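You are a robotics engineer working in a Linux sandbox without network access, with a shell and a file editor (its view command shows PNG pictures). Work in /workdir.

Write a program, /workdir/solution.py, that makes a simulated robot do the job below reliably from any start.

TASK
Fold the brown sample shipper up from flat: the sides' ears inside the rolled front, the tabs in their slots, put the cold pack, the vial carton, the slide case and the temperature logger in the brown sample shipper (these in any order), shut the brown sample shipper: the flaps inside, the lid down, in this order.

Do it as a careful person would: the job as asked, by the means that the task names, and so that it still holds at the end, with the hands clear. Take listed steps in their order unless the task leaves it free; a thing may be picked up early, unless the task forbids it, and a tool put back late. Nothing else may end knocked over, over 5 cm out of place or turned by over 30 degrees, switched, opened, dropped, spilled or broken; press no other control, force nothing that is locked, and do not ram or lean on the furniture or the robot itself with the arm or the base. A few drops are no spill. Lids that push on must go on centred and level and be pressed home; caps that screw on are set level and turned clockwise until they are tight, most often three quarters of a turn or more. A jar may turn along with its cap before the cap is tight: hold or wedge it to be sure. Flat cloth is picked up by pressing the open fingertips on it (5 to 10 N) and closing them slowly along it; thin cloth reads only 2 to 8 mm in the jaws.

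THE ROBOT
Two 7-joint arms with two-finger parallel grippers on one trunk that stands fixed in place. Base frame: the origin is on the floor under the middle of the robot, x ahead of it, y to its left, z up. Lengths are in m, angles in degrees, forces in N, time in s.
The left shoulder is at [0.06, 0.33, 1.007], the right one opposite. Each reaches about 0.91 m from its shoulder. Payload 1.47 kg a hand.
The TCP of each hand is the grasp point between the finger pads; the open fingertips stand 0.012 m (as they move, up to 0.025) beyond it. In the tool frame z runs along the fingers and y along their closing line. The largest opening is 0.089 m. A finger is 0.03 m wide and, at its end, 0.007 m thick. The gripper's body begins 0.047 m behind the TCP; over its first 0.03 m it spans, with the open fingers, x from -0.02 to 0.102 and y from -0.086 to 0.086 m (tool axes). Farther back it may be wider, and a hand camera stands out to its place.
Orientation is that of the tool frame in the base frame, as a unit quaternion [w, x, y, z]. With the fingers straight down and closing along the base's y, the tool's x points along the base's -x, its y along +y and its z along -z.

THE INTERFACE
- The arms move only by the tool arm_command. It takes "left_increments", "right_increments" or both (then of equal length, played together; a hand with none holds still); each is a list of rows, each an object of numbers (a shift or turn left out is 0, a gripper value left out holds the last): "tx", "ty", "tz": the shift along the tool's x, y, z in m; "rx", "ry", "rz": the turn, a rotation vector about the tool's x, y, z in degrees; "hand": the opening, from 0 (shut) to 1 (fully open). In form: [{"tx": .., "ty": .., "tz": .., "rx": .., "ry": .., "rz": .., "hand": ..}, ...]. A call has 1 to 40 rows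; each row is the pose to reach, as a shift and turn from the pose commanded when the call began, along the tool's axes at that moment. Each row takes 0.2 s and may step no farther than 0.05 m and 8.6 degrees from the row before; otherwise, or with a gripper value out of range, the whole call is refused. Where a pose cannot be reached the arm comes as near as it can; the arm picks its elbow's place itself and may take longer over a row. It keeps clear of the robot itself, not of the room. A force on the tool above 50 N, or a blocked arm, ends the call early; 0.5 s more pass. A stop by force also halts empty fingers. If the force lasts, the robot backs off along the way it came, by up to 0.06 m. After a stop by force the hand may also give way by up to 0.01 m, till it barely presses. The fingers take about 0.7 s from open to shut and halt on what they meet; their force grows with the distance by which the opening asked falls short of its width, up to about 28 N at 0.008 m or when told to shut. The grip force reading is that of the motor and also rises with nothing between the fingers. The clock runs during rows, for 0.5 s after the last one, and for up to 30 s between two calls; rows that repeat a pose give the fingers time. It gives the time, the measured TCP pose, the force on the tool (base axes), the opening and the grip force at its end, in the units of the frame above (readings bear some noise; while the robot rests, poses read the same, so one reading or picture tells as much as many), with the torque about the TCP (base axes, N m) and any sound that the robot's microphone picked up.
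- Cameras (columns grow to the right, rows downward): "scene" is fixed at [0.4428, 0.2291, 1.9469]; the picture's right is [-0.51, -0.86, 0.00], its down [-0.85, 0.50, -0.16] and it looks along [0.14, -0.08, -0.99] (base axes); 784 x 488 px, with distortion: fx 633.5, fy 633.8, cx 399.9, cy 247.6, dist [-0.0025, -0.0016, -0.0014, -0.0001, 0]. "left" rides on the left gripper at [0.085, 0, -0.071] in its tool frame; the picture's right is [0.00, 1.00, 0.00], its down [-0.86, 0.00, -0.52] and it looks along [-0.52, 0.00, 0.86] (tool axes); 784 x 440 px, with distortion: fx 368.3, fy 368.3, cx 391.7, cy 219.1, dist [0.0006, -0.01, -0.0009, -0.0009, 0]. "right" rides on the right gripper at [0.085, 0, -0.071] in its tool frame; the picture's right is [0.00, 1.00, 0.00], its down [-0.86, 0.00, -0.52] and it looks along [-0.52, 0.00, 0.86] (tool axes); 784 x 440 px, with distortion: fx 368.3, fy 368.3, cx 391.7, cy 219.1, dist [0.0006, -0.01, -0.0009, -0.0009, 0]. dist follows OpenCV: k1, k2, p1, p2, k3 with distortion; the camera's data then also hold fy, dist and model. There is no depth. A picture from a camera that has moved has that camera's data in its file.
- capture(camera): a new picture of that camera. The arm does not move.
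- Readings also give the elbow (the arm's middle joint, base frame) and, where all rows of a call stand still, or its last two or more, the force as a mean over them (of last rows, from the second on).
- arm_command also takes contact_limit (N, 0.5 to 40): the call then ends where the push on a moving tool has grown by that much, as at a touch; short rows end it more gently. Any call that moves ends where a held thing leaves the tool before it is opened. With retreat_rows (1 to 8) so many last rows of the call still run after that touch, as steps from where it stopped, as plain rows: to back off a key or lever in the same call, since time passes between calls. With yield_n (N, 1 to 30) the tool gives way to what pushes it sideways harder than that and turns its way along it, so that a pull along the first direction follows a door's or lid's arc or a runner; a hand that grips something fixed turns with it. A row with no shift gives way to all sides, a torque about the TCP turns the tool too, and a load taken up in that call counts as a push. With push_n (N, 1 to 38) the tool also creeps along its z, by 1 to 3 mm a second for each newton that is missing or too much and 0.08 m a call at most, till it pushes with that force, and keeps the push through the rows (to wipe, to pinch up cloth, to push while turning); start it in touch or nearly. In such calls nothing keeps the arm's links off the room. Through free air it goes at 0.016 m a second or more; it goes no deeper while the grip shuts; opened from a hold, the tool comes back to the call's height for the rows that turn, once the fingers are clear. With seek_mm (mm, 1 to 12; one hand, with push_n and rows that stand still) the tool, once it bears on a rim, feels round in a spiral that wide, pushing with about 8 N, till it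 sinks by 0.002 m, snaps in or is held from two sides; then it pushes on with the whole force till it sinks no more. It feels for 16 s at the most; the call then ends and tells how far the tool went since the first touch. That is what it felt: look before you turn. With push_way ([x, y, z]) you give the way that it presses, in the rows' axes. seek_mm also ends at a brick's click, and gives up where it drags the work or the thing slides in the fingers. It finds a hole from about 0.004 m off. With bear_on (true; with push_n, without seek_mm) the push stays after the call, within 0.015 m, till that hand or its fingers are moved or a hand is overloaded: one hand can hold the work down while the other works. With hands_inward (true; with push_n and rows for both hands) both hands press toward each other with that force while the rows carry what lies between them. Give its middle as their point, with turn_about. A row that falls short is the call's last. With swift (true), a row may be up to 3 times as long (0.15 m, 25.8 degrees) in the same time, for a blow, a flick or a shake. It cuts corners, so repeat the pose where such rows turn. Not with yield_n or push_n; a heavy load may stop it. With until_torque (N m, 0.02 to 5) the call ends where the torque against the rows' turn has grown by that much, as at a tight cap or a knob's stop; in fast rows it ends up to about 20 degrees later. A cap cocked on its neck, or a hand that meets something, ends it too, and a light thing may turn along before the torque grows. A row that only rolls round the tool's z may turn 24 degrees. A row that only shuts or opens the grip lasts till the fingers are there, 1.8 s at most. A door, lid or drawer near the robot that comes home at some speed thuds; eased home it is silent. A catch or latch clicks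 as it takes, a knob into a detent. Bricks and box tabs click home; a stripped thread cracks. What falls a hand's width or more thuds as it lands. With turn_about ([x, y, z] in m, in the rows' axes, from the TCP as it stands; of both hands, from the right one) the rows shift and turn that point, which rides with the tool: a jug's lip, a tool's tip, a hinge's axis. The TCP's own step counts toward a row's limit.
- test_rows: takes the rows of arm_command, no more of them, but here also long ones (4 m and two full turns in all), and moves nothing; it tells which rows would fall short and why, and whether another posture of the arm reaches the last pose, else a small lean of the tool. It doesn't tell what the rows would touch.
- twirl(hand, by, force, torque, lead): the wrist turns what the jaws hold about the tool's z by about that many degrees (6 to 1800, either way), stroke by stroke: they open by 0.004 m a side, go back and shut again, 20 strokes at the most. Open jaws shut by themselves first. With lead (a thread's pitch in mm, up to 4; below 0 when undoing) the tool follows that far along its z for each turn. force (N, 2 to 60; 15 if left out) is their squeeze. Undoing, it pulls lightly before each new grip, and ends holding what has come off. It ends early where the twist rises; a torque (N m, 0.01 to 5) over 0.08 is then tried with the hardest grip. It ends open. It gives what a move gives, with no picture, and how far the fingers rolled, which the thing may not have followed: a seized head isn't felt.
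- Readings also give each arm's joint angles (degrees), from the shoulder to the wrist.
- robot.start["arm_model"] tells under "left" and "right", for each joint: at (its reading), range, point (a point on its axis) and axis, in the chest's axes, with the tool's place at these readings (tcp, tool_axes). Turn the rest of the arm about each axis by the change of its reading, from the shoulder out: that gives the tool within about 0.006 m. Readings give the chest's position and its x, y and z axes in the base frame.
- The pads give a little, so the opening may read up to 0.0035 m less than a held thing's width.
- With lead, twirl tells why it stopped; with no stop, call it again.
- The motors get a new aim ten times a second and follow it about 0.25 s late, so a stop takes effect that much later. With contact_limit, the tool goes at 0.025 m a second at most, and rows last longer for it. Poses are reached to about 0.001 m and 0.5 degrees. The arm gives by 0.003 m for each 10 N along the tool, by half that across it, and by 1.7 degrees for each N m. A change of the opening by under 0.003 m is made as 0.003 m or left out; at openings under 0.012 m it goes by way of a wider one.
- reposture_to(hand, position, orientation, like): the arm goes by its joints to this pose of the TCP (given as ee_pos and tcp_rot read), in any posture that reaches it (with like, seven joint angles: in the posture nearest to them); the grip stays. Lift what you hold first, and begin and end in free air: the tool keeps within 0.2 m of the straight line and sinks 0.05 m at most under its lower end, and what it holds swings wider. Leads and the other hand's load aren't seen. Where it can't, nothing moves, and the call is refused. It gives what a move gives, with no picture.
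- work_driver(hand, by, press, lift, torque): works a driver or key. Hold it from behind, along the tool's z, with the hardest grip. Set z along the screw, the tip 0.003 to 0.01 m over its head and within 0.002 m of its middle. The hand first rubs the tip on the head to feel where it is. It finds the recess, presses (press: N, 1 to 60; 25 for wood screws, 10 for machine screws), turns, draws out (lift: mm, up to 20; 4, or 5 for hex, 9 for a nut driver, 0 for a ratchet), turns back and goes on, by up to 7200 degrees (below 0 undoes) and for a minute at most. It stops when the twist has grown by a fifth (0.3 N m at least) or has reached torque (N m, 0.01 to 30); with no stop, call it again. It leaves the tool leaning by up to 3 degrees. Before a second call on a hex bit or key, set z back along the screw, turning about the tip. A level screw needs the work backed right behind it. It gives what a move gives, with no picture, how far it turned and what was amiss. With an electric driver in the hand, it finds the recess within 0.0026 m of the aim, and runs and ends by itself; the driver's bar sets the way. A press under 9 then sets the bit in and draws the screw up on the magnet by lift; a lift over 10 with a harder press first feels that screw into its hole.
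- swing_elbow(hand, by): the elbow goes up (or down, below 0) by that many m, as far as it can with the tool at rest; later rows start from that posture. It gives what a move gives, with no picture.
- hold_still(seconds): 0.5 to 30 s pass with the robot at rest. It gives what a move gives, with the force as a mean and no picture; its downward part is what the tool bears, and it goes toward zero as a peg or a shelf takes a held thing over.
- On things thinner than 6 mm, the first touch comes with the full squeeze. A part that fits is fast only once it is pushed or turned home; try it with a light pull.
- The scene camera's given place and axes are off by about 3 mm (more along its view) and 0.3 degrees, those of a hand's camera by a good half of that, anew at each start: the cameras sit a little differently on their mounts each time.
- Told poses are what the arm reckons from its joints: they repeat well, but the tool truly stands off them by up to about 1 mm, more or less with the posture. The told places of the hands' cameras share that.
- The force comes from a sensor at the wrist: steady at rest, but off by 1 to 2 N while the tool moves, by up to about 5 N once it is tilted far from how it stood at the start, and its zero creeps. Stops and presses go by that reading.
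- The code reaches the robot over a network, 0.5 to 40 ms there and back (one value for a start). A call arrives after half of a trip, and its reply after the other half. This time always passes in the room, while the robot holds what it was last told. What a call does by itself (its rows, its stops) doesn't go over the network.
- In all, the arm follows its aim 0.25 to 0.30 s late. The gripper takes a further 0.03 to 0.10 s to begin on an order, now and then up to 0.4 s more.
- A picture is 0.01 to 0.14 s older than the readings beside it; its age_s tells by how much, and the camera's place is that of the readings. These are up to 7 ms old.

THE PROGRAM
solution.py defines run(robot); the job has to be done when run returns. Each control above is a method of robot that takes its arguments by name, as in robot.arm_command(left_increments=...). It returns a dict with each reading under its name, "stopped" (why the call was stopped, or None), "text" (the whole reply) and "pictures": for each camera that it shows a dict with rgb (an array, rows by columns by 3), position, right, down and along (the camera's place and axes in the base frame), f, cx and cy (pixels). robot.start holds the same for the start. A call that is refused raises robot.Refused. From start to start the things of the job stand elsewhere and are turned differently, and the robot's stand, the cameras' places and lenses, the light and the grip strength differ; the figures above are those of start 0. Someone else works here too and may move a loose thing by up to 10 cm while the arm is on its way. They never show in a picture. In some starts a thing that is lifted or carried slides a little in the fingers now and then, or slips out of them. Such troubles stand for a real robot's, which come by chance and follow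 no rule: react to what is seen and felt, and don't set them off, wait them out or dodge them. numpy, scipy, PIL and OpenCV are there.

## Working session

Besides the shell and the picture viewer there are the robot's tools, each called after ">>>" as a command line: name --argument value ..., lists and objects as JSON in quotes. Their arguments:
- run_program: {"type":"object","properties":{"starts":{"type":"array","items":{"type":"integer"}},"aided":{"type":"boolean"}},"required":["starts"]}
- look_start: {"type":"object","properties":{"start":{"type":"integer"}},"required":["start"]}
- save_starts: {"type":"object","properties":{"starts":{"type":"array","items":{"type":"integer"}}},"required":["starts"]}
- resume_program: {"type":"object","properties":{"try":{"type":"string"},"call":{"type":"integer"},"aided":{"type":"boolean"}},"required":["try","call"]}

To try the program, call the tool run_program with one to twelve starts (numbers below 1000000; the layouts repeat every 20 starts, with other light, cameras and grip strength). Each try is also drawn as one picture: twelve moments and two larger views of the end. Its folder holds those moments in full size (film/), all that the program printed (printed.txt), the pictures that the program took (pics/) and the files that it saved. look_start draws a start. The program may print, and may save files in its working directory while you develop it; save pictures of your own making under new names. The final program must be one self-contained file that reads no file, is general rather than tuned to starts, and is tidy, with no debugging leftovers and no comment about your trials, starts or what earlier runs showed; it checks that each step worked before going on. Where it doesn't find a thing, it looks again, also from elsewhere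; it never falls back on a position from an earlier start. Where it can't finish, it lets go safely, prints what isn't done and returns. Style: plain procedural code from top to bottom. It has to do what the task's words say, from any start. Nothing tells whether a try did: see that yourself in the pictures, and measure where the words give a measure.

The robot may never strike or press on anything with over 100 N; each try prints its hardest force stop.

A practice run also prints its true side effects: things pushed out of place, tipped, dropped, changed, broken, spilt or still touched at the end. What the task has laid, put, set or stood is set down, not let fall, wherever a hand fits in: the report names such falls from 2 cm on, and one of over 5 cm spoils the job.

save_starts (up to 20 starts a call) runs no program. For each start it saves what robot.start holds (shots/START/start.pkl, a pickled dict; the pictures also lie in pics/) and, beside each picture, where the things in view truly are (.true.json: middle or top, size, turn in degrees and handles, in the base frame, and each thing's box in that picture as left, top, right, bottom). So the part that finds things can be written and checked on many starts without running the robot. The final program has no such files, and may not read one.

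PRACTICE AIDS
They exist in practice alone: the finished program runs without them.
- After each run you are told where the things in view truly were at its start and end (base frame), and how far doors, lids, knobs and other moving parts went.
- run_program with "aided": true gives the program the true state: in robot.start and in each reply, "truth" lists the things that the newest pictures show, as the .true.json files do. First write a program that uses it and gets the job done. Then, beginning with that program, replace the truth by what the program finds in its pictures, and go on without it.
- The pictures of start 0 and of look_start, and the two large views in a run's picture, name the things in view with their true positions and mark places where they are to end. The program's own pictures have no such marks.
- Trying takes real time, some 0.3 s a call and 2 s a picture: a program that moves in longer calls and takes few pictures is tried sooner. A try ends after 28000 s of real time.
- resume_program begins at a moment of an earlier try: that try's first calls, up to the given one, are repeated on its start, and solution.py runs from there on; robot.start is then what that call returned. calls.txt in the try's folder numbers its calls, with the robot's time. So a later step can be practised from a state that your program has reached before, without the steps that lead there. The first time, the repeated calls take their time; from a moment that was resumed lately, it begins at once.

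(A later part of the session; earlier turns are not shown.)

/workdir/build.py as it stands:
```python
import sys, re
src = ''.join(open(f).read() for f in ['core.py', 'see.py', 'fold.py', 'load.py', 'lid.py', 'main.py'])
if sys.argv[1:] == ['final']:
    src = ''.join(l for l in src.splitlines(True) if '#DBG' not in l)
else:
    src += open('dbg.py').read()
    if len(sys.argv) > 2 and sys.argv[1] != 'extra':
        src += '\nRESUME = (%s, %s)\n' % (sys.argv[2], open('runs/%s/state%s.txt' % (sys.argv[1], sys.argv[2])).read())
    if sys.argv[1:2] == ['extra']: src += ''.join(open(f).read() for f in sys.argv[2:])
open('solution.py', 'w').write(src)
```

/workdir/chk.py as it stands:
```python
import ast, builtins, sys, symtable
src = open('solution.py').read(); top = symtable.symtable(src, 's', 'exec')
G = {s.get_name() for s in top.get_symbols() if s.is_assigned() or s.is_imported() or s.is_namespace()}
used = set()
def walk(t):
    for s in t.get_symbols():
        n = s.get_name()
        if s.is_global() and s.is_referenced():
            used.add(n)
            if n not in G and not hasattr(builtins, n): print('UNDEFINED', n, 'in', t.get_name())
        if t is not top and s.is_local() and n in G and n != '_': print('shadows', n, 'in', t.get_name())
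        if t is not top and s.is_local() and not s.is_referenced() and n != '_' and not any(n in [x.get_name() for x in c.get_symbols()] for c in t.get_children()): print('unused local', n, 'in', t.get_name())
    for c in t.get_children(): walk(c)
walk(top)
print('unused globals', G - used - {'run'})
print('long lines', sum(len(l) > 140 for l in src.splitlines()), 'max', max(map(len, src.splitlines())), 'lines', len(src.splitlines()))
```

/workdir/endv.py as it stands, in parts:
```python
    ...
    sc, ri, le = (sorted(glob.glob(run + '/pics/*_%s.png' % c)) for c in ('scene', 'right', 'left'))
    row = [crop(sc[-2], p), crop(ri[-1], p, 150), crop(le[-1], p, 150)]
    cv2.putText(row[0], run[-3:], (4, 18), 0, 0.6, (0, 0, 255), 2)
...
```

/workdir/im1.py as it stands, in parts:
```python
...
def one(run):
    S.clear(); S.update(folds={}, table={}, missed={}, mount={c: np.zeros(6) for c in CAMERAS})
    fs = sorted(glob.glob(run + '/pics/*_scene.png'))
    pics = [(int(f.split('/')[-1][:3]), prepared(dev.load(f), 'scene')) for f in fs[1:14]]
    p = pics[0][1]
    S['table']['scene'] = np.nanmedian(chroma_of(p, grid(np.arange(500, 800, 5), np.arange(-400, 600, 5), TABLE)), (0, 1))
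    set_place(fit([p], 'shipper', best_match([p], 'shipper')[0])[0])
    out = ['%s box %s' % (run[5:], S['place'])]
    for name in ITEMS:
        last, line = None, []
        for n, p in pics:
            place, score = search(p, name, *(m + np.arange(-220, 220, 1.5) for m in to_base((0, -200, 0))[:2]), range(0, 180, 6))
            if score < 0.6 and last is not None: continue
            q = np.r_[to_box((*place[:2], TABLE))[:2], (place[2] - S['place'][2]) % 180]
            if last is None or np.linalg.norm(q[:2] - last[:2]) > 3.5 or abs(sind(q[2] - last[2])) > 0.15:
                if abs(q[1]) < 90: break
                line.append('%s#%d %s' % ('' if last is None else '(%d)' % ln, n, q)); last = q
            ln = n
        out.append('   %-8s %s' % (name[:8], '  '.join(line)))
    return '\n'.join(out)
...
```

```bash
cd /workdir && python3 build.py final && python3 chk.py | tail -3 && diff bak/solution_070.py solution.py; grep -n -E "DBG|log\(|st\(|truth|open\(" solution.py | grep -v -E "rest\(|list\(|min\(|np.log" | head; cp solution.py bak/solution_078.py; for f in core see fold load lid main; do cp $f.py bak/${f}_078.py; done
```

```text
unused local .0 in genexpr
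unused globals set()
long lines 7 max 149 lines 1395
639c639
<     """Sets the fingertips on the table beyond a panel's edge; gives the free force and the height asked for."""
---
>     """Feels down to the table beyond a panel's edge; gives the free force and the height asked for."""
641,645c641,647
<         move({hand: [edge_pose(panel, panel['start'], 30), edge_pose(panel, panel['start'], 8)]})
<         zero, w = force(hand), 4
<         while w > -4 and force(hand)[2] - zero[2] < 2.5 and edge_place(hand, panel)[1] > -1.5:
<             w -= 2
<             move({hand: edge_pose(panel, panel['start'], w)}, step=3)
---
>         move({hand: edge_pose(panel, panel['start'], 30)})
>         for w in (19, 13, 8, 2, 0, -2, -4):
>             if w > 0:
>                 zero = force(hand)
>             move({hand: edge_pose(panel, panel['start'], w)}, step=6 if w > 2 else 3)
>             if force(hand)[2] - zero[2] > (4 if w > 2 else 2.5) or edge_place(hand, panel)[1] < -1.5:
>                 break
653c655,657
<         move({hand: edge_pose(panel, panel['start'], 30)})
---
>         move({hand: edge_pose(panel, panel['start'], floor + 30)})
>         if floor > 10 and panel['out'] @ V < 0:
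>             raise Trouble('an item lies where the finger has to go')
810c814
<         return min(10, clearance(placed(grid((u - 13, u, u + 13), (-188, -200, -213, -226), 0), S['place']), places)) - 0.02 * abs(u)
---
>         return min(10, clearance(placed(grid((u - 13, u, u + 13), np.linspace(-150, -226, 7), 0), S['place']), places)) - 0.02 * abs(u)
954a959,969
> def label_side(pictures, name, middle, frame):
>     """Whether an item's label lies along its third axis (1) or against it (-1); it shows between a face's coloured margins."""
>     (length, width, height), votes = ITEMS[name]['size'], 0
>     for picture, side in product(pictures, (1, -1)):
>         face = grid(np.linspace(-0.3, 0.3, 9) * length, vec(-0.37, 0, 0.37) * width, side * height / 2)
>         left, between_them, right = coloured_like(picture, middle + face @ frame.T, name).T
>         facing = side * frame[:, 2] @ unit(np.array(picture['position']) * 1000 - middle)
>         votes += side * max(0, facing - 0.1) * (left * right) @ (0.5 - between_them)
>     return 1 if votes > 0 else -1
> 
> 
963c978,979
<     up, high = S['turn'].T @ frame[:, 2] * np.sign(frame[2, 2]), middle[2] - TABLE
---
>     side = np.sign(frame[2, 2]) if abs(frame[2, 2]) > 0.3 else label_side(pictures, name, middle, frame)
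>     up, high = S['turn'].T @ frame[:, 2] * side, middle[2] - TABLE
```

>>> run_program --starts '[440,441,442,443,444,445,446,447,448,449]'

```text
start 440: the program ran to its end; ended at 868 s after 571 calls; force stops 0; side effects: none; picture: runs/078_start440/film.png
truly, at the start (base frame, m): brown sample shipper middle [0.583, 0.273, 0.851], turned 0.0 degrees; cold pack middle [0.534, -0.124, 0.858], turned -85.0 degrees; brown sample shipper inside top [0.583, 0.274, 0.853], turned 0.0 degrees; vial carton middle [0.564, -0.013, 0.861], turned 33.0 degrees; slide case middle [0.628, -0.052, 0.858], turned -91.0 degrees; temperature logger middle [0.73, -0.019, 0.858], turned -74.0 degrees; brown sample shipper left front ear middle [0.483, 0.156, 0.851], turned to -0.0 degrees (shut 90.0, open 0.0); brown sample shipper left side middle [0.483, 0.273, 0.851], turned to 0.0 degrees (shut 90.0, open 0.0); brown sample shipper front wall middle [0.582, 0.158, 0.851], turned to -0.0 degrees (shut 90.0, open 0.0); brown sample shipper left back ear middle [0.484, 0.387, 0.851], turned to 0.0 degrees (shut 90.0, open 0.0); brown sample shipper wall top middle [0.582, 0.132, 0.851], turned to 0.0 degrees (shut 90.0, open 0.0); brown sample shipper inner wall middle [0.581, 0.107, 0.851], turned to 0.0 degrees (shut 90.0, open 0.0); brown sample shipper back wall middle [0.583, 0.387, 0.851], turned to -0.0 degrees (shut 90.0, open 0.0)
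truly, at the end (base frame, m): brown sample shipper middle [0.544, -0.165, 0.851], turned -1.0 degrees; thumb nut middle [0.501, -0.403, 0.876], turned -90.0 degrees; brown sample shipper left front ear middle [0.494, -0.253, 0.874], turned to 89.6 degrees (shut 90.0, open 0.0); brown sample shipper wall top middle [0.543, -0.253, 0.896], turned to 91.5 degrees (shut 90.0, open 0.0); purple vial middle [0.501, -0.445, 0.876], turned -90.0 degrees; brown sample shipper left side middle [0.467, -0.164, 0.874], turned to 89.4 degrees (shut 90.0, open 0.0); brown sample shipper left lid wing middle [0.471, -0.162, 0.876], turned to 87.5 degrees (shut 90.0, open 0.0); brown sample shipper front wall middle [0.543, -0.257, 0.874], turned to 89.4 degrees (shut 90.0, open 0.0); brown sample shipper inner wall middle [0.543, -0.25, 0.874], turned to 87.6 degrees (shut 90.0, open 0.0); brown sample shipper lid flap middle [0.543, -0.243, 0.874], turned to 99.1 degrees (shut 90.0, open 0.0); red vial middle [0.543, -0.445, 0.876], turned -90.0 degrees; brown sample shipper lid middle [0.544, -0.16, 0.894], turned to 91.1 degrees (shut 90.0, open 0.0); thumb nut middle [0.585, -0.403, 0.876], turned -90.0 degrees; blue vial middle [0.543, -0.487, 0.876], turned -90.0 degrees; yellow vial middle [0.585, -0.445, 0.876], turned -90.0 degrees; vial holder middle [0.585, -0.445, 0.888], turned -90.0 degrees
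truly, parts that move: brown sample shipper left front ear turns from 90 (shut) to 0 (open) degrees: -0 at the start, -8.3 to 163.9 on the way, 89.6 at the end; brown sample shipper left side turns from 90 (shut) to 0 (open) degrees: 0 at the start, 0 to 138.4 on the way, 89.4 at the end; brown sample shipper front wall turns from 90 (shut) to 0 (open) degrees: -0 at the start, -0.1 to 90.8 on the way, 89.4 at the end; brown sample shipper left back ear turns from 90 (shut) to 0 (open) degrees: 0 at the start, -8.3 to 161.3 on the way, 91.5 at the end; brown sample shipper wall top turns from 90 (shut) to 0 (open) degrees: 0 at the start, 0 to 93.9 on the way, 91.5 at the end; brown sample shipper inner wall turns from 90 (shut) to 0 (open) degrees: 0 at the start, 0 to 141 on the way, 87.6 at the end; brown sample shipper back wall turns from 90 (shut) to 0 (open) degrees: -0 at the start, -1.9 to 6 on the way, 6 at the end; brown sample shipper left lid wing turns from 90 (shut) to 0 (open) degrees: 0 at the start, 0 to 102 on the way, 87.5 at the end
The shipper is folded, loaded and shut.

start 441: the program ran to its end; ended at 811 s after 553 calls; force stops 0; side effects: none; picture: runs/078_start441/film.png
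truly, at the start (base frame, m): brown sample shipper middle [0.572, 0.222, 0.851], turned -2.0 degrees; cold pack middle [0.451, -0.02, 0.858], turned -87.0 degrees; brown sample shipper inside top [0.572, 0.224, 0.853], turned -2.0 degrees; vial carton middle [0.519, -0.029, 0.861], turned -106.0 degrees; slide case middle [0.637, -0.062, 0.858], turned -91.0 degrees; temperature logger middle [0.708, -0.047, 0.858], turned -100.0 degrees; brown sample shipper left side middle [0.473, 0.225, 0.851], turned to 0.0 degrees (shut 90.0, open 0.0); brown sample shipper left front ear middle [0.47, 0.108, 0.851], turned to -0.0 degrees (shut 90.0, open 0.0); brown sample shipper left back ear middle [0.477, 0.338, 0.851], turned to 0.0 degrees (shut 90.0, open 0.0); brown sample shipper inner wall middle [0.568, 0.056, 0.851], turned to 0.0 degrees (shut 90.0, open 0.0); brown sample shipper wall top middle [0.569, 0.082, 0.851], turned to 0.0 degrees (shut 90.0, open 0.0); brown sample shipper front wall middle [0.569, 0.108, 0.851], turned to -0.0 degrees (shut 90.0, open 0.0); brown sample shipper back wall middle [0.576, 0.336, 0.851], turned to -0.0 degrees (shut 90.0, open 0.0); brown sample shipper left lid wing middle [0.489, 0.45, 0.851], turned to 0.0 degrees (shut 90.0, open 0.0); thumb nut middle [0.501, -0.403, 0.876], turned -90.0 degrees; thumb nut middle [0.585, -0.403, 0.876], turned -90.0 degrees
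truly, at the end (base frame, m): brown sample shipper middle [0.534, -0.166, 0.851], turned -1.0 degrees; brown sample shipper inside top [0.534, -0.164, 0.853], turned -1.0 degrees; brown sample shipper left front ear middle [0.486, -0.254, 0.874], turned to 89.6 degrees (shut 90.0, open 0.0); thumb nut middle [0.501, -0.403, 0.876], turned -90.0 degrees; brown sample shipper wall top middle [0.534, -0.254, 0.896], turned to 91.4 degrees (shut 90.0, open 0.0); purple vial middle [0.501, -0.445, 0.876], turned -90.0 degrees; brown sample shipper left side middle [0.458, -0.165, 0.874], turned to 89.5 degrees (shut 90.0, open 0.0); brown sample shipper left lid wing middle [0.462, -0.163, 0.875], turned to 87.6 degrees (shut 90.0, open 0.0); brown sample shipper front wall middle [0.534, -0.258, 0.874], turned to 89.4 degrees (shut 90.0, open 0.0); brown sample shipper inner wall middle [0.534, -0.251, 0.874], turned to 87.7 degrees (shut 90.0, open 0.0); brown sample shipper lid flap middle [0.534, -0.244, 0.872], turned to 100.7 degrees (shut 90.0, open 0.0); red vial middle [0.543, -0.445, 0.876], turned -90.0 degrees; brown sample shipper lid middle [0.534, -0.161, 0.893], turned to 91.8 degrees (shut 90.0, open 0.0); thumb nut middle [0.585, -0.403, 0.876], turned -90.0 degrees; blue vial middle [0.543, -0.487, 0.876], turned -90.0 degrees; yellow vial middle [0.585, -0.445, 0.876], turned -90.0 degrees
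truly, parts that move: brown sample shipper left side turns from 90 (shut) to 0 (open) degrees: 0 at the start, 0 to 139.6 on the way, 89.5 at the end; brown sample shipper left front ear turns from 90 (shut) to 0 (open) degrees: -0 at the start, -10.8 to 163.3 on the way, 89.6 at the end; brown sample shipper left back ear turns from 90 (shut) to 0 (open) degrees: 0 at the start, -10.7 to 162.2 on the way, 92.2 at the end; brown sample shipper inner wall turns from 90 (shut) to 0 (open) degrees: 0 at the start, 0 to 136.2 on the way, 87.7 at the end; brown sample shipper wall top turns from 90 (shut) to 0 (open) degrees: 0 at the start, -0.3 to 93.6 on the way, 91.4 at the end; brown sample shipper front wall turns from 90 (shut) to 0 (open) degrees: -0 at the start, -0.2 to 90.8 on the way, 89.4 at the end; brown sample shipper back wall turns from 90 (shut) to 0 (open) degrees: -0 at the start, -1.9 to 6.1 on the way, 6 at the end; brown sample shipper left lid wing turns from 90 (shut) to 0 (open) degrees: 0 at the start, 0 to 106.6 on the way, 87.6 at the end
The shipper is folded, loaded and shut.

start 442: the program ran to its end; ended at 830 s after 582 calls; force stops 0; side effects: none; picture: runs/078_start442/film.png
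truly, at the start (base frame, m): brown sample shipper middle [0.428, 0.086, 0.851], turned 9.0 degrees; cold pack middle [0.379, -0.2, 0.858], turned -6.0 degrees; brown sample shipper inside top [0.428, 0.088, 0.853], turned 9.0 degrees; vial carton middle [0.47, -0.187, 0.861], turned -91.0 degrees; slide case middle [0.527, -0.188, 0.858], turned -97.0 degrees; temperature logger middle [0.585, -0.1, 0.858], turned -78.0 degrees; brown sample shipper left side middle [0.33, 0.071, 0.851], turned to 0.0 degrees (shut 90.0, open 0.0); brown sample shipper left back ear middle [0.314, 0.184, 0.851], turned to 0.0 degrees (shut 90.0, open 0.0); brown sample shipper back wall middle [0.411, 0.199, 0.851], turned to -0.0 degrees (shut 90.0, open 0.0); brown sample shipper right side middle [0.526, 0.101, 0.851], turned to 0.0 degrees (shut 90.0, open 0.0); brown sample shipper right back ear middle [0.509, 0.213, 0.851], turned to 0.0 degrees (shut 90.0, open 0.0); brown sample shipper front wall middle [0.445, -0.027, 0.851], turned to -0.0 degrees (shut 90.0, open 0.0); brown sample shipper left front ear middle [0.348, -0.044, 0.851], turned to -0.0 degrees (shut 90.0, open 0.0); brown sample shipper left lid wing middle [0.306, 0.297, 0.851], turned to 0.0 degrees (shut 90.0, open 0.0); brown sample shipper lid middle [0.395, 0.307, 0.851], turned to 0.0 degrees (shut 90.0, open 0.0); brown sample shipper wall top middle [0.449, -0.053, 0.851], turned to 0.0 degrees (shut 90.0, open 0.0)
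truly, at the end (base frame, m): brown sample shipper middle [0.414, -0.105, 0.851], turned -8.0 degrees; brown sample shipper inside top [0.414, -0.103, 0.853], turned -8.0 degrees; brown sample shipper wall top middle [0.401, -0.193, 0.896], turned to 91.8 degrees (shut 90.0, open 0.0); brown sample shipper left front ear middle [0.354, -0.186, 0.874], turned to 89.6 degrees (shut 90.0, open 0.0); brown sample shipper front wall middle [0.401, -0.196, 0.874], turned to 89.4 degrees (shut 90.0, open 0.0); brown sample shipper inner wall middle [0.402, -0.189, 0.874], turned to 87.3 degrees (shut 90.0, open 0.0); brown sample shipper lid flap middle [0.403, -0.182, 0.873], turned to 100.6 degrees (shut 90.0, open 0.0); brown sample shipper lid middle [0.415, -0.101, 0.894], turned to 91.3 degrees (shut 90.0, open 0.0); thumb nut middle [0.401, -0.553, 0.876], turned -90.0 degrees; brown sample shipper left lid wing middle [0.342, -0.093, 0.876], turned to 87.5 degrees (shut 90.0, open 0.0); brown sample shipper left side middle [0.338, -0.094, 0.874], turned to 89.3 degrees (shut 90.0, open 0.0); brown sample shipper right lid wing middle [0.486, -0.113, 0.876], turned to 87.5 degrees (shut 90.0, open 0.0); brown sample shipper right side middle [0.49, -0.116, 0.874], turned to 89.3 degrees (shut 90.0, open 0.0); thumb nut middle [0.485, -0.553, 0.876], turned -90.0 degrees; purple vial middle [0.401, -0.595, 0.876], turned -90.0 degrees; thermometer middle [0.569, -0.553, 0.904], turned -90.0 degrees
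truly, parts that move: brown sample shipper left side turns from 90 (shut) to 0 (open) degrees: 0 at the start, 0 to 137.6 on the way, 89.3 at the end; brown sample shipper left back ear turns from 90 (shut) to 0 (open) degrees: 0 at the start, -6.6 to 161.5 on the way, 91.2 at the end; brown sample shipper back wall turns from 90 (shut) to 0 (open) degrees: -0 at the start, -2 to 6.1 on the way, 6.1 at the end; brown sample shipper right side turns from 90 (shut) to 0 (open) degrees: 0 at the start, 0 to 137 on the way, 89.3 at the end; brown sample shipper right back ear turns from 90 (shut) to 0 (open) degrees: 0 at the start, -5.2 to 161.1 on the way, 90.6 at the end; brown sample shipper front wall turns from 90 (shut) to 0 (open) degrees: -0 at the start, -0.1 to 90.7 on the way, 89.4 at the end; brown sample shipper left front ear turns from 90 (shut) to 0 (open) degrees: -0 at the start, -6.6 to 163.1 on the way, 89.6 at the end; brown sample shipper left lid wing turns from 90 (shut) to 0 (open) degrees: 0 at the start, 0 to 103.3 on the way, 87.5 at the end
The shipper is folded, loaded and shut.

start 443: the program ran to its end; ended at 1047 s after 778 calls; force stops 1, the hardest at 50 N; side effects: none; picture: runs/078_start443/film.png
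truly, at the start (base frame, m): brown sample shipper middle [0.475, 0.199, 0.851], turned -21.0 degrees; cold pack middle [0.376, -0.071, 0.858], turned -126.0 degrees; brown sample shipper inside top [0.475, 0.201, 0.853], turned -21.0 degrees; vial carton middle [0.477, -0.073, 0.861], turned -93.0 degrees; slide case middle [0.534, -0.073, 0.858], turned -81.0 degrees; temperature logger middle [0.602, -0.024, 0.858], turned -96.0 degrees; brown sample shipper left front ear middle [0.34, 0.126, 0.851], turned to -0.0 degrees (shut 90.0, open 0.0); brown sample shipper front wall middle [0.434, 0.093, 0.851], turned to -0.0 degrees (shut 90.0, open 0.0); brown sample shipper wall top middle [0.424, 0.069, 0.851], turned to 0.0 degrees (shut 90.0, open 0.0); brown sample shipper left side middle [0.382, 0.235, 0.851], turned to 0.0 degrees (shut 90.0, open 0.0); brown sample shipper inner wall middle [0.415, 0.045, 0.851], turned to 0.0 degrees (shut 90.0, open 0.0); brown sample shipper right front ear middle [0.525, 0.055, 0.851], turned to -0.0 degrees (shut 90.0, open 0.0); brown sample shipper right side middle [0.567, 0.164, 0.851], turned to 0.0 degrees (shut 90.0, open 0.0); brown sample shipper left back ear middle [0.424, 0.341, 0.851], turned to 0.0 degrees (shut 90.0, open 0.0); brown sample shipper back wall middle [0.516, 0.306, 0.851], turned to -0.0 degrees (shut 90.0, open 0.0); used pipette tip middle [0.617, 0.093, 0.853], turned -160.0 degrees
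truly, at the end (base frame, m): brown sample shipper middle [0.471, -0.106, 0.851], turned -2.0 degrees; brown sample shipper inside top [0.471, -0.104, 0.853], turned -2.0 degrees; thumb nut middle [0.401, -0.453, 0.876], turned -90.0 degrees; brown sample shipper wall top middle [0.469, -0.194, 0.896], turned to 90.9 degrees (shut 90.0, open 0.0); brown sample shipper left front ear middle [0.421, -0.193, 0.874], turned to 89.6 degrees (shut 90.0, open 0.0); purple vial middle [0.401, -0.495, 0.876], turned -90.0 degrees; brown sample shipper front wall middle [0.469, -0.198, 0.874], turned to 89.4 degrees (shut 90.0, open 0.0); thumb nut middle [0.485, -0.453, 0.876], turned -90.0 degrees; brown sample shipper inner wall middle [0.469, -0.19, 0.874], turned to 88.2 degrees (shut 90.0, open 0.0); red vial middle [0.443, -0.495, 0.876], turned -90.0 degrees; brown sample shipper lid flap middle [0.469, -0.184, 0.873], turned to 100.6 degrees (shut 90.0, open 0.0); thermometer middle [0.569, -0.453, 0.904], turned -90.0 degrees; yellow vial middle [0.485, -0.495, 0.876], turned -90.0 degrees; blue vial middle [0.443, -0.537, 0.876], turned -90.0 degrees; brown sample shipper left side middle [0.394, -0.104, 0.874], turned to 89.3 degrees (shut 90.0, open 0.0); brown sample shipper left lid wing middle [0.398, -0.102, 0.876], turned to 87.5 degrees (shut 90.0, open 0.0)
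truly, parts that move: brown sample shipper left front ear turns from 90 (shut) to 0 (open) degrees: -0 at the start, -12.7 to 165.1 on the way, 89.6 at the end; brown sample shipper front wall turns from 90 (shut) to 0 (open) degrees: -0 at the start, -0.1 to 90.7 on the way, 89.4 at the end; brown sample shipper wall top turns from 90 (shut) to 0 (open) degrees: 0 at the start, -0.1 to 93.8 on the way, 90.9 at the end; brown sample shipper left side turns from 90 (shut) to 0 (open) degrees: 0 at the start, 0 to 140.5 on the way, 89.3 at the end; brown sample shipper inner wall turns from 90 (shut) to 0 (open) degrees: 0 at the start, 0 to 140.5 on the way, 88.2 at the end; brown sample shipper right front ear turns from 90 (shut) to 0 (open) degrees: -0 at the start, -0.4 to 158 on the way, 89.6 at the end; brown sample shipper right side turns from 90 (shut) to 0 (open) degrees: 0 at the start, 0 to 134.3 on the way, 89.3 at the end; brown sample shipper left back ear turns from 90 (shut) to 0 (open) degrees: 0 at the start, -12.6 to 161.3 on the way, 90.7 at the end
Trouble: stopped in row 2 (left hand): the force on the tool passed its limit at 50 N (the readings are from after the stop); the commanded pose is now the measured one.
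Trouble: a panel does not come up.
The shipper is folded, loaded and shut.

start 444: the program ran to its end; ended at 868 s after 578 calls; force stops 0; side effects: none; picture: runs/078_start444/film.png
truly, at the start (base frame, m): brown sample shipper middle [0.608, 0.073, 0.851], turned 18.0 degrees; cold pack middle [0.524, -0.224, 0.858], turned 112.0 degrees; brown sample shipper inside top [0.608, 0.075, 0.853], turned 18.0 degrees; vial carton middle [0.6, -0.172, 0.861], turned -99.0 degrees; slide case middle [0.67, -0.244, 0.858], turned -84.0 degrees; temperature logger middle [0.742, -0.19, 0.858], turned -78.0 degrees; brown sample shipper left back ear middle [0.479, 0.15, 0.851], turned to 0.0 degrees (shut 90.0, open 0.0); brown sample shipper left side middle [0.514, 0.042, 0.851], turned to 0.0 degrees (shut 90.0, open 0.0); brown sample shipper left lid wing middle [0.453, 0.26, 0.851], turned to 0.0 degrees (shut 90.0, open 0.0); brown sample shipper back wall middle [0.573, 0.182, 0.851], turned to -0.0 degrees (shut 90.0, open 0.0); brown sample shipper lid middle [0.539, 0.285, 0.851], turned to 0.0 degrees (shut 90.0, open 0.0); brown sample shipper left front ear middle [0.55, -0.069, 0.851], turned to -0.0 degrees (shut 90.0, open 0.0); brown sample shipper front wall middle [0.644, -0.036, 0.851], turned to -0.0 degrees (shut 90.0, open 0.0); brown sample shipper right back ear middle [0.667, 0.212, 0.851], turned to 0.0 degrees (shut 90.0, open 0.0); brown sample shipper lid flap middle [0.507, 0.384, 0.851], turned to 0.0 degrees (shut 90.0, open 0.0); brown sample shipper wall top middle [0.652, -0.06, 0.851], turned to 0.0 degrees (shut 90.0, open 0.0)
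truly, at the end (base frame, m): brown sample shipper middle [0.565, -0.165, 0.851], turned -1.0 degrees; brown sample shipper inside top [0.565, -0.163, 0.853], turned -1.0 degrees; brown sample shipper left front ear middle [0.514, -0.252, 0.874], turned to 89.6 degrees (shut 90.0, open 0.0); brown sample shipper wall top middle [0.563, -0.253, 0.896], turned to 91.6 degrees (shut 90.0, open 0.0); brown sample shipper left side middle [0.488, -0.163, 0.874], turned to 89.3 degrees (shut 90.0, open 0.0); brown sample shipper left lid wing middle [0.492, -0.161, 0.877], turned to 87.5 degrees (shut 90.0, open 0.0); brown sample shipper front wall middle [0.562, -0.257, 0.874], turned to 89.4 degrees (shut 90.0, open 0.0); brown sample shipper inner wall middle [0.563, -0.249, 0.874], turned to 87.5 degrees (shut 90.0, open 0.0); brown sample shipper lid flap middle [0.563, -0.243, 0.875], turned to 100.0 degrees (shut 90.0, open 0.0); brown sample shipper lid middle [0.565, -0.16, 0.895], turned to 90.6 degrees (shut 90.0, open 0.0); thumb nut middle [0.551, -0.553, 0.876], turned -90.0 degrees; brown sample shipper right lid wing middle [0.637, -0.165, 0.877], turned to 87.5 degrees (shut 90.0, open 0.0); brown sample shipper back wall middle [0.567, -0.073, 0.874], turned to 90.6 degrees (shut 90.0, open 0.0); brown sample shipper right side middle [0.641, -0.167, 0.874], turned to 89.3 degrees (shut 90.0, open 0.0)
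truly, parts that move: brown sample shipper left back ear turns from 90 (shut) to 0 (open) degrees: 0 at the start, -1.5 to 160.9 on the way, 90.9 at the end; brown sample shipper left side turns from 90 (shut) to 0 (open) degrees: 0 at the start, 0 to 135 on the way, 89.3 at the end; brown sample shipper left lid wing turns from 90 (shut) to 0 (open) degrees: 0 at the start, -0.1 to 102.5 on the way, 87.5 at the end; brown sample shipper back wall turns from 90 (shut) to 0 (open) degrees: -0 at the start, -1.9 to 90.6 on the way, 90.6 at the end; brown sample shipper lid turns from 90 (shut) to 0 (open) degrees: 0 at the start, -0.9 to 90.6 on the way, 90.6 at the end; brown sample shipper left front ear turns from 90 (shut) to 0 (open) degrees: -0 at the start, -1.5 to 162.6 on the way, 89.6 at the end; brown sample shipper front wall turns from 90 (shut) to 0 (open) degrees: -0 at the start, -0.1 to 90.8 on the way, 89.4 at the end; brown sample shipper right back ear turns from 90 (shut) to 0 (open) degrees: 0 at the start, -1.5 to 160.7 on the way, 91 at the end
The shipper is folded, loaded and shut.

start 445: the program ran to its end; ended at 800 s after 545 calls; force stops 0; side effects: none; picture: runs/078_start445/film.png
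truly, at the start (base frame, m): brown sample shipper middle [0.552, 0.096, 0.851], turned -19.0 degrees; cold pack middle [0.476, -0.185, 0.858], turned -97.0 degrees; brown sample shipper inside top [0.553, 0.097, 0.853], turned -19.0 degrees; vial carton middle [0.631, -0.115, 0.861], turned -78.0 degrees; slide case middle [0.609, -0.21, 0.858], turned -90.0 degrees; temperature logger middle [0.715, -0.231, 0.858], turned -121.0 degrees; brown sample shipper left front ear middle [0.421, 0.017, 0.851], turned to -0.0 degrees (shut 90.0, open 0.0); brown sample shipper left side middle [0.458, 0.128, 0.851], turned to 0.0 degrees (shut 90.0, open 0.0); brown sample shipper front wall middle [0.515, -0.012, 0.851], turned to -0.0 degrees (shut 90.0, open 0.0); brown sample shipper wall top middle [0.507, -0.037, 0.851], turned to 0.0 degrees (shut 90.0, open 0.0); brown sample shipper left back ear middle [0.495, 0.235, 0.851], turned to 0.0 degrees (shut 90.0, open 0.0); brown sample shipper inner wall middle [0.498, -0.061, 0.851], turned to 0.0 degrees (shut 90.0, open 0.0); brown sample shipper back wall middle [0.589, 0.204, 0.851], turned to -0.0 degrees (shut 90.0, open 0.0); brown sample shipper right front ear middle [0.608, -0.047, 0.851], turned to -0.0 degrees (shut 90.0, open 0.0); brown sample shipper right side middle [0.646, 0.064, 0.851], turned to 0.0 degrees (shut 90.0, open 0.0); brown sample shipper left lid wing middle [0.54, 0.339, 0.851], turned to 0.0 degrees (shut 90.0, open 0.0)
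truly, at the end (base frame, m): brown sample shipper middle [0.539, -0.166, 0.851], turned 0.0 degrees; brown sample shipper inside top [0.539, -0.164, 0.853], turned 0.0 degrees; brown sample shipper left front ear middle [0.491, -0.254, 0.874], turned to 89.6 degrees (shut 90.0, open 0.0); brown sample shipper wall top middle [0.539, -0.254, 0.896], turned to 92.4 degrees (shut 90.0, open 0.0); brown sample shipper left side middle [0.463, -0.166, 0.874], turned to 89.4 degrees (shut 90.0, open 0.0); brown sample shipper left lid wing middle [0.467, -0.163, 0.875], turned to 87.6 degrees (shut 90.0, open 0.0); brown sample shipper front wall middle [0.539, -0.258, 0.874], turned to 89.4 degrees (shut 90.0, open 0.0); brown sample shipper inner wall middle [0.539, -0.25, 0.874], turned to 86.7 degrees (shut 90.0, open 0.0); brown sample shipper lid flap middle [0.539, -0.243, 0.872], turned to 100.7 degrees (shut 90.0, open 0.0); brown sample shipper lid middle [0.539, -0.161, 0.893], turned to 91.8 degrees (shut 90.0, open 0.0); thumb nut middle [0.501, -0.553, 0.876], turned -90.0 degrees; purple vial middle [0.501, -0.595, 0.876], turned -90.0 degrees; brown sample shipper right side middle [0.616, -0.166, 0.874], turned to 89.4 degrees (shut 90.0, open 0.0); brown sample shipper back wall middle [0.539, -0.074, 0.874], turned to 90.6 degrees (shut 90.0, open 0.0); thumb nut middle [0.585, -0.553, 0.876], turned -90.0 degrees; red vial middle [0.543, -0.595, 0.876], turned -90.0 degrees
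truly, parts that move: brown sample shipper left front ear turns from 90 (shut) to 0 (open) degrees: -0 at the start, -13.6 to 165.7 on the way, 89.6 at the end; brown sample shipper left side turns from 90 (shut) to 0 (open) degrees: 0 at the start, 0 to 140.9 on the way, 89.4 at the end; brown sample shipper front wall turns from 90 (shut) to 0 (open) degrees: -0 at the start, -0.1 to 90.8 on the way, 89.4 at the end; brown sample shipper wall top turns from 90 (shut) to 0 (open) degrees: 0 at the start, 0 to 94.6 on the way, 92.4 at the end; brown sample shipper left back ear turns from 90 (shut) to 0 (open) degrees: 0 at the start, -13.5 to 161.9 on the way, 91.7 at the end; brown sample shipper inner wall turns from 90 (shut) to 0 (open) degrees: 0 at the start, 0 to 138.9 on the way, 86.7 at the end; brown sample shipper back wall turns from 90 (shut) to 0 (open) degrees: -0 at the start, -1.9 to 90.6 on the way, 90.6 at the end; brown sample shipper right front ear turns from 90 (shut) to 0 (open) degrees: -0 at the start, -1.1 to 159.6 on the way, 89.6 at the end
The shipper is folded, loaded and shut.

start 446: the program ran to its end; ended at 809 s after 561 calls; force stops 0; side effects: none; picture: runs/078_start446/film.png
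truly, at the start (base frame, m): brown sample shipper middle [0.526, 0.113, 0.851], turned -7.0 degrees; cold pack middle [0.429, -0.17, 0.858], turned 57.0 degrees; brown sample shipper inside top [0.526, 0.115, 0.853], turned -7.0 degrees; vial carton middle [0.509, -0.174, 0.861], turned -96.0 degrees; slide case middle [0.575, -0.192, 0.858], turned -93.0 degrees; temperature logger middle [0.644, -0.194, 0.858], turned -101.0 degrees; brown sample shipper left side middle [0.428, 0.125, 0.851], turned to 0.0 degrees (shut 90.0, open 0.0); brown sample shipper left front ear middle [0.414, 0.009, 0.851], turned to -0.0 degrees (shut 90.0, open 0.0); brown sample shipper left back ear middle [0.441, 0.238, 0.851], turned to 0.0 degrees (shut 90.0, open 0.0); brown sample shipper front wall middle [0.513, 0.0, 0.851], turned to -0.0 degrees (shut 90.0, open 0.0); brown sample shipper wall top middle [0.509, -0.026, 0.851], turned to 0.0 degrees (shut 90.0, open 0.0); brown sample shipper inner wall middle [0.506, -0.051, 0.851], turned to 0.0 degrees (shut 90.0, open 0.0); brown sample shipper back wall middle [0.54, 0.227, 0.851], turned to -0.0 degrees (shut 90.0, open 0.0); brown sample shipper right side middle [0.625, 0.102, 0.851], turned to 0.0 degrees (shut 90.0, open 0.0); brown sample shipper right front ear middle [0.611, -0.014, 0.851], turned to -0.0 degrees (shut 90.0, open 0.0); brown sample shipper left lid wing middle [0.464, 0.349, 0.851], turned to 0.0 degrees (shut 90.0, open 0.0)
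truly, at the end (base frame, m): brown sample shipper middle [0.52, -0.164, 0.851], turned -1.0 degrees; brown sample shipper inside top [0.52, -0.162, 0.853], turned -1.0 degrees; brown sample shipper left front ear middle [0.47, -0.251, 0.874], turned to 89.6 degrees (shut 90.0, open 0.0); brown sample shipper wall top middle [0.519, -0.252, 0.896], turned to 90.8 degrees (shut 90.0, open 0.0); brown sample shipper left side middle [0.443, -0.163, 0.874], turned to 89.4 degrees (shut 90.0, open 0.0); brown sample shipper front wall middle [0.519, -0.256, 0.874], turned to 89.4 degrees (shut 90.0, open 0.0); brown sample shipper left lid wing middle [0.447, -0.161, 0.876], turned to 87.5 degrees (shut 90.0, open 0.0); brown sample shipper inner wall middle [0.519, -0.249, 0.874], turned to 88.3 degrees (shut 90.0, open 0.0); thumb nut middle [0.451, -0.503, 0.876], turned -90.0 degrees; brown sample shipper lid flap middle [0.519, -0.242, 0.873], turned to 100.7 degrees (shut 90.0, open 0.0); brown sample shipper lid middle [0.52, -0.159, 0.894], turned to 91.2 degrees (shut 90.0, open 0.0); purple vial middle [0.451, -0.545, 0.876], turned -90.0 degrees; thumb nut middle [0.535, -0.503, 0.876], turned -90.0 degrees; red vial middle [0.493, -0.545, 0.876], turned -90.0 degrees; yellow vial middle [0.535, -0.545, 0.876], turned -90.0 degrees; thermometer middle [0.619, -0.503, 0.904], turned -90.0 degrees
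truly, parts that move: brown sample shipper left side turns from 90 (shut) to 0 (open) degrees: 0 at the start, 0 to 138.3 on the way, 89.4 at the end; brown sample shipper left front ear turns from 90 (shut) to 0 (open) degrees: -0 at the start, -8 to 162.7 on the way, 89.6 at the end; brown sample shipper left back ear turns from 90 (shut) to 0 (open) degrees: 0 at the start, -8 to 165.8 on the way, 93.9 at the end; brown sample shipper front wall turns from 90 (shut) to 0 (open) degrees: -0 at the start, -0.1 to 90.8 on the way, 89.4 at the end; brown sample shipper wall top turns from 90 (shut) to 0 (open) degrees: 0 at the start, 0 to 92.9 on the way, 90.8 at the end; brown sample shipper inner wall turns from 90 (shut) to 0 (open) degrees: 0 at the start, 0 to 140.6 on the way, 88.3 at the end; brown sample shipper back wall turns from 90 (shut) to 0 (open) degrees: -0 at the start, -1.9 to 6.1 on the way, 6 at the end; brown sample shipper right side turns from 90 (shut) to 0 (open) degrees: 0 at the start, 0 to 134.6 on the way, 89.3 at the end
Trouble: the slide case is not in the fingers.
The shipper is folded, loaded and shut.

start 447: the program ran to its end; ended at 809 s after 553 calls; force stops 0; side effects: none; picture: runs/078_start447/film.png
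truly, at the start (base frame, m): brown sample shipper middle [0.453, 0.109, 0.851], turned 25.0 degrees; cold pack middle [0.374, -0.125, 0.858], turned -165.0 degrees; brown sample shipper inside top [0.452, 0.111, 0.853], turned 25.0 degrees; vial carton middle [0.457, -0.158, 0.861], turned -82.0 degrees; slide case middle [0.521, -0.19, 0.858], turned -106.0 degrees; temperature logger middle [0.634, -0.134, 0.858], turned 51.0 degrees; brown sample shipper left side middle [0.362, 0.068, 0.851], turned to 0.0 degrees (shut 90.0, open 0.0); brown sample shipper left back ear middle [0.315, 0.171, 0.851], turned to 0.0 degrees (shut 90.0, open 0.0); brown sample shipper back wall middle [0.405, 0.213, 0.851], turned to -0.0 degrees (shut 90.0, open 0.0); brown sample shipper left front ear middle [0.411, -0.038, 0.851], turned to -0.0 degrees (shut 90.0, open 0.0); brown sample shipper inner wall middle [0.522, -0.042, 0.851], turned to 0.0 degrees (shut 90.0, open 0.0); brown sample shipper wall top middle [0.511, -0.018, 0.851], turned to 0.0 degrees (shut 90.0, open 0.0); brown sample shipper left lid wing middle [0.277, 0.277, 0.851], turned to 0.0 degrees (shut 90.0, open 0.0); brown sample shipper right side middle [0.543, 0.15, 0.851], turned to 0.0 degrees (shut 90.0, open 0.0); brown sample shipper right back ear middle [0.495, 0.253, 0.851], turned to 0.0 degrees (shut 90.0, open 0.0); brown sample shipper front wall middle [0.5, 0.005, 0.851], turned to -0.0 degrees (shut 90.0, open 0.0)
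truly, at the end (base frame, m): brown sample shipper middle [0.447, -0.099, 0.851], turned 1.0 degrees; brown sample shipper inside top [0.447, -0.097, 0.853], turned 1.0 degrees; brown sample shipper wall top middle [0.449, -0.187, 0.896], turned to 92.1 degrees (shut 90.0, open 0.0); brown sample shipper left front ear middle [0.4, -0.188, 0.874], turned to 89.6 degrees (shut 90.0, open 0.0); thumb nut middle [0.401, -0.503, 0.876], turned -90.0 degrees; brown sample shipper front wall middle [0.449, -0.19, 0.874], turned to 89.4 degrees (shut 90.0, open 0.0); brown sample shipper inner wall middle [0.449, -0.183, 0.874], turned to 87.0 degrees (shut 90.0, open 0.0); brown sample shipper lid flap middle [0.448, -0.176, 0.874], turned to 100.7 degrees (shut 90.0, open 0.0); purple vial middle [0.401, -0.545, 0.876], turned -90.0 degrees; thumb nut middle [0.485, -0.503, 0.876], turned -90.0 degrees; brown sample shipper left side middle [0.371, -0.1, 0.874], turned to 89.4 degrees (shut 90.0, open 0.0); brown sample shipper left lid wing middle [0.374, -0.098, 0.877], turned to 87.5 degrees (shut 90.0, open 0.0); red vial middle [0.443, -0.545, 0.876], turned -90.0 degrees; brown sample shipper lid middle [0.447, -0.094, 0.894], turned to 91.1 degrees (shut 90.0, open 0.0); thermometer middle [0.569, -0.503, 0.904], turned -90.0 degrees; yellow vial middle [0.485, -0.545, 0.876], turned -90.0 degrees
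truly, parts that move: brown sample shipper left side turns from 90 (shut) to 0 (open) degrees: 0 at the start, 0 to 137.3 on the way, 89.4 at the end; brown sample shipper left back ear turns from 90 (shut) to 0 (open) degrees: 0 at the start, -6 to 163.1 on the way, 92.2 at the end; brown sample shipper back wall turns from 90 (shut) to 0 (open) degrees: -0 at the start, -1.9 to 6.5 on the way, 6.5 at the end; brown sample shipper left front ear turns from 90 (shut) to 0 (open) degrees: -0 at the start, -6 to 163.9 on the way, 89.6 at the end; brown sample shipper inner wall turns from 90 (shut) to 0 (open) degrees: 0 at the start, 0 to 139.5 on the way, 87 at the end; brown sample shipper wall top turns from 90 (shut) to 0 (open) degrees: 0 at the start, 0 to 94.4 on the way, 92.1 at the end; brown sample shipper left lid wing turns from 90 (shut) to 0 (open) degrees: 0 at the start, 0 to 113.7 on the way, 87.5 at the end; brown sample shipper right side turns from 90 (shut) to 0 (open) degrees: 0 at the start, 0 to 136.8 on the way, 89.3 at the end
The shipper is folded, loaded and shut.

start 448: the program ran to its end; ended at 797 s after 561 calls; force stops 0; side effects: none; picture: runs/078_start448/film.png
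truly, at the start (base frame, m): brown sample shipper middle [0.405, 0.064, 0.851], turned -29.0 degrees; cold pack middle [0.331, -0.214, 0.858], turned -138.0 degrees; brown sample shipper inside top [0.406, 0.065, 0.853], turned -29.0 degrees; vial carton middle [0.414, -0.199, 0.861], turned -83.0 degrees; slide case middle [0.469, -0.238, 0.858], turned 87.0 degrees; temperature logger middle [0.551, -0.178, 0.858], turned 162.0 degrees; brown sample shipper left side middle [0.318, 0.112, 0.851], turned to 0.0 degrees (shut 90.0, open 0.0); brown sample shipper back wall middle [0.46, 0.164, 0.851], turned to -0.0 degrees (shut 90.0, open 0.0); brown sample shipper left back ear middle [0.373, 0.211, 0.851], turned to 0.0 degrees (shut 90.0, open 0.0); pipette plunger middle [0.64, -0.5, 1.096], slid to -0.0 (shut 0.0, open 0.014); brown sample shipper inner wall middle [0.326, -0.081, 0.851], turned to 0.0 degrees (shut 90.0, open 0.0); brown sample shipper right front ear middle [0.436, -0.086, 0.851], turned to -0.0 degrees (shut 90.0, open 0.0); brown sample shipper front wall middle [0.351, -0.036, 0.851], turned to -0.0 degrees (shut 90.0, open 0.0); brown sample shipper right side middle [0.492, 0.016, 0.851], turned to 0.0 degrees (shut 90.0, open 0.0); brown sample shipper left front ear middle [0.262, 0.009, 0.851], turned to -0.0 degrees (shut 90.0, open 0.0); brown sample shipper wall top middle [0.338, -0.059, 0.851], turned to 0.0 degrees (shut 90.0, open 0.0)
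truly, at the end (base frame, m): brown sample shipper middle [0.391, -0.103, 0.851], turned -4.0 degrees; brown sample shipper inside top [0.392, -0.101, 0.853], turned -4.0 degrees; brown sample shipper wall top middle [0.386, -0.191, 0.896], turned to 92.1 degrees (shut 90.0, open 0.0); brown sample shipper left front ear middle [0.338, -0.188, 0.874], turned to 89.6 degrees (shut 90.0, open 0.0); brown sample shipper front wall middle [0.386, -0.194, 0.874], turned to 89.4 degrees (shut 90.0, open 0.0); brown sample shipper inner wall middle [0.386, -0.187, 0.874], turned to 87.0 degrees (shut 90.0, open 0.0); brown sample shipper lid flap middle [0.386, -0.18, 0.873], turned to 100.6 degrees (shut 90.0, open 0.0); brown sample shipper lid middle [0.392, -0.098, 0.894], turned to 91.3 degrees (shut 90.0, open 0.0); brown sample shipper left lid wing middle [0.319, -0.096, 0.876], turned to 87.5 degrees (shut 90.0, open 0.0); brown sample shipper left side middle [0.315, -0.098, 0.874], turned to 89.4 degrees (shut 90.0, open 0.0); pipette plunger middle [0.64, -0.5, 1.096], slid to -0.0 (shut 0.0, open 0.014); brown sample shipper right lid wing middle [0.464, -0.105, 0.876], turned to 87.5 degrees (shut 90.0, open 0.0); brown sample shipper right side middle [0.468, -0.107, 0.874], turned to 89.4 degrees (shut 90.0, open 0.0); fresh pipette tip middle [0.622, 0.43, 0.912], turned -90.0 degrees; hand pipette middle [0.64, -0.5, 0.985], turned -90.0 degrees; thumb nut middle [0.351, -0.603, 0.876], turned -90.0 degrees
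truly, parts that move: brown sample shipper left side turns from 90 (shut) to 0 (open) degrees: 0 at the start, 0 to 140.6 on the way, 89.4 at the end; brown sample shipper back wall turns from 90 (shut) to 0 (open) degrees: -0 at the start, -2 to 90.6 on the way, 90.6 at the end; brown sample shipper left back ear turns from 90 (shut) to 0 (open) degrees: 0 at the start, -12.9 to 162.5 on the way, 91.8 at the end; pipette plunger slides from 0 (shut) to 14 (open) mm: -0 at the start, -0 to -0 on the way, -0 at the end; brown sample shipper inner wall turns from 90 (shut) to 0 (open) degrees: 0 at the start, 0 to 137.5 on the way, 87 at the end; brown sample shipper right front ear turns from 90 (shut) to 0 (open) degrees: -0 at the start, -1.4 to 160.4 on the way, 89.6 at the end; brown sample shipper front wall turns from 90 (shut) to 0 (open) degrees: -0 at the start, -0.1 to 90.8 on the way, 89.4 at the end; brown sample shipper right side turns from 90 (shut) to 0 (open) degrees: 0 at the start, 0 to 135 on the way, 89.4 at the end
Trouble: the temperature logger is not in the fingers.
The shipper is folded, loaded and shut.

start 449: the program ran to its end; ended at 832 s after 578 calls; force stops 0; side effects: none; picture: runs/078_start449/film.png
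truly, at the start (base frame, m): brown sample shipper middle [0.517, 0.077, 0.851], turned -4.0 degrees; cold pack middle [0.42, -0.233, 0.858], turned -79.0 degrees; brown sample shipper inside top [0.517, 0.079, 0.853], turned -4.0 degrees; vial carton middle [0.508, -0.18, 0.861], turned -87.0 degrees; slide case middle [0.57, -0.206, 0.858], turned -102.0 degrees; temperature logger middle [0.661, -0.187, 0.858], turned -73.0 degrees; brown sample shipper inner wall middle [0.505, -0.088, 0.851], turned to 0.0 degrees (shut 90.0, open 0.0); brown sample shipper left side middle [0.418, 0.084, 0.851], turned to 0.0 degrees (shut 90.0, open 0.0); brown sample shipper left front ear middle [0.41, -0.033, 0.851], turned to -0.0 degrees (shut 90.0, open 0.0); brown sample shipper wall top middle [0.507, -0.063, 0.851], turned to 0.0 degrees (shut 90.0, open 0.0); brown sample shipper left back ear middle [0.426, 0.197, 0.851], turned to 0.0 degrees (shut 90.0, open 0.0); thumb nut middle [0.451, -0.553, 0.876], turned -90.0 degrees; brown sample shipper front wall middle [0.509, -0.037, 0.851], turned to -0.0 degrees (shut 90.0, open 0.0); brown sample shipper back wall middle [0.524, 0.191, 0.851], turned to -0.0 degrees (shut 90.0, open 0.0); thumb nut middle [0.535, -0.553, 0.876], turned -90.0 degrees; purple vial middle [0.451, -0.595, 0.876], turned -90.0 degrees
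truly, at the end (base frame, m): brown sample shipper middle [0.518, -0.165, 0.851], turned -1.0 degrees; brown sample shipper inside top [0.518, -0.164, 0.853], turned -1.0 degrees; brown sample shipper left front ear middle [0.469, -0.253, 0.874], turned to 89.6 degrees (shut 90.0, open 0.0); brown sample shipper wall top middle [0.517, -0.254, 0.896], turned to 92.1 degrees (shut 90.0, open 0.0); brown sample shipper left side middle [0.441, -0.165, 0.874], turned to 89.4 degrees (shut 90.0, open 0.0); brown sample shipper left lid wing middle [0.445, -0.163, 0.877], turned to 87.5 degrees (shut 90.0, open 0.0); brown sample shipper front wall middle [0.517, -0.257, 0.874], turned to 89.4 degrees (shut 90.0, open 0.0); brown sample shipper inner wall middle [0.517, -0.25, 0.874], turned to 87.0 degrees (shut 90.0, open 0.0); brown sample shipper lid flap middle [0.517, -0.244, 0.875], turned to 99.5 degrees (shut 90.0, open 0.0); brown sample shipper lid middle [0.518, -0.161, 0.895], turned to 90.7 degrees (shut 90.0, open 0.0); thumb nut middle [0.451, -0.553, 0.876], turned -90.0 degrees; purple vial middle [0.451, -0.595, 0.876], turned -90.0 degrees; thumb nut middle [0.535, -0.553, 0.876], turned -90.0 degrees; brown sample shipper right lid wing middle [0.591, -0.164, 0.877], turned to 87.5 degrees (shut 90.0, open 0.0); red vial middle [0.493, -0.595, 0.876], turned -90.0 degrees; brown sample shipper right side middle [0.594, -0.166, 0.874], turned to 89.4 degrees (shut 90.0, open 0.0)
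truly, parts that move: brown sample shipper inner wall turns from 90 (shut) to 0 (open) degrees: 0 at the start, 0 to 139.1 on the way, 87 at the end; brown sample shipper left side turns from 90 (shut) to 0 (open) degrees: 0 at the start, 0 to 137.1 on the way, 89.4 at the end; brown sample shipper left front ear turns from 90 (shut) to 0 (open) degrees: -0 at the start, -5.6 to 161.9 on the way, 89.6 at the end; brown sample shipper wall top turns from 90 (shut) to 0 (open) degrees: 0 at the start, -0.2 to 94.3 on the way, 92.1 at the end; brown sample shipper left back ear turns from 90 (shut) to 0 (open) degrees: 0 at the start, -5.5 to 161.2 on the way, 91.3 at the end; brown sample shipper front wall turns from 90 (shut) to 0 (open) degrees: -0 at the start, -0.1 to 90.8 on the way, 89.4 at the end; brown sample shipper back wall turns from 90 (shut) to 0 (open) degrees: -0 at the start, -1.9 to 0.3 on the way, -1.9 at the end; brown sample shipper left lid wing turns from 90 (shut) to 0 (open) degrees: 0 at the start, 0 to 103.9 on the way, 87.5 at the end
The shipper is folded, loaded and shut.
```

```bash
cd /workdir; sed -i 's/row = \[crop(sc\[-2\], p), crop(ri\[-1\], p, 150), crop(le\[-1\], p, 150)\]/row = [crop(sc[-2], p), crop(ri[-1], p, 150), crop(sc[-1], p)]/' endv.py; python3 endv.py v/e3.png 078_start440,544,-165 078_start441,534,-166 078_start442,414,-105 078_start443,471,-106 078_start444,565,-165 078_start445,539,-166 078_start446,520,-164 078_start447,447,-99 078_start448,391,-103 078_start449,518,-165; grep capture runs/078_start443/calls.txt | awk 'NR%1==0{printf "%s@%s ", $1, $2}' | cut -c1-1800; echo; ls runs/078_start443/pics/*_scene.png | sed 's/.*\///; s/_scene.png//' | paste -s
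```

```text
3@2.5 4@2.6 5@2.6 7@8.4 8@8.4 12@19.0 16@27.0 17@27.0 18@27.0 23@33.6 24@33.6 25@33.7 48@64.8 49@64.8 50@64.8 55@71.4 56@71.4 57@71.4 112@140.9 113@140.9 114@141.0 121@150.8 122@150.8 123@150.8 151@194.8 152@194.9 153@194.9 171@233.6 172@233.7 173@233.7 179@255.3 180@255.3 181@255.3 253@360.5 254@360.5 255@360.5 256@360.8 257@360.8 258@360.8 311@445.6 312@445.7 313@445.7 316@457.9 324@470.6 329@476.0 330@476.0 331@476.0 334@485.7 342@497.8 347@506.0 348@506.1 349@506.1 352@514.5 360@528.6 366@536.4 367@536.4 368@536.5 371@543.0 379@555.6 385@562.1 386@562.1 387@562.1 388@562.4 389@562.4 390@562.4 398@586.6 399@586.6 400@586.6 408@597.0 409@597.1 410@597.1 443@638.1 444@638.2 445@638.2 451@645.9 452@645.9 453@646.0 612@816.4 613@816.4 614@816.4 619@823.4 620@823.4 621@823.5 672@882.8 673@882.9 674@882.9 681@892.2 682@892.3 683@892.3 717@947.6 718@947.6 719@947.6 727@968.3 728@968.3 729@968.3 776@1047.3 777@1047.3 778@1047.3 

000	003	020	028	058	066	133	143	177	200	209	289	292	351	370	389	409	428	431	441	451	487	495	660	667	721	730	767	777	827
```

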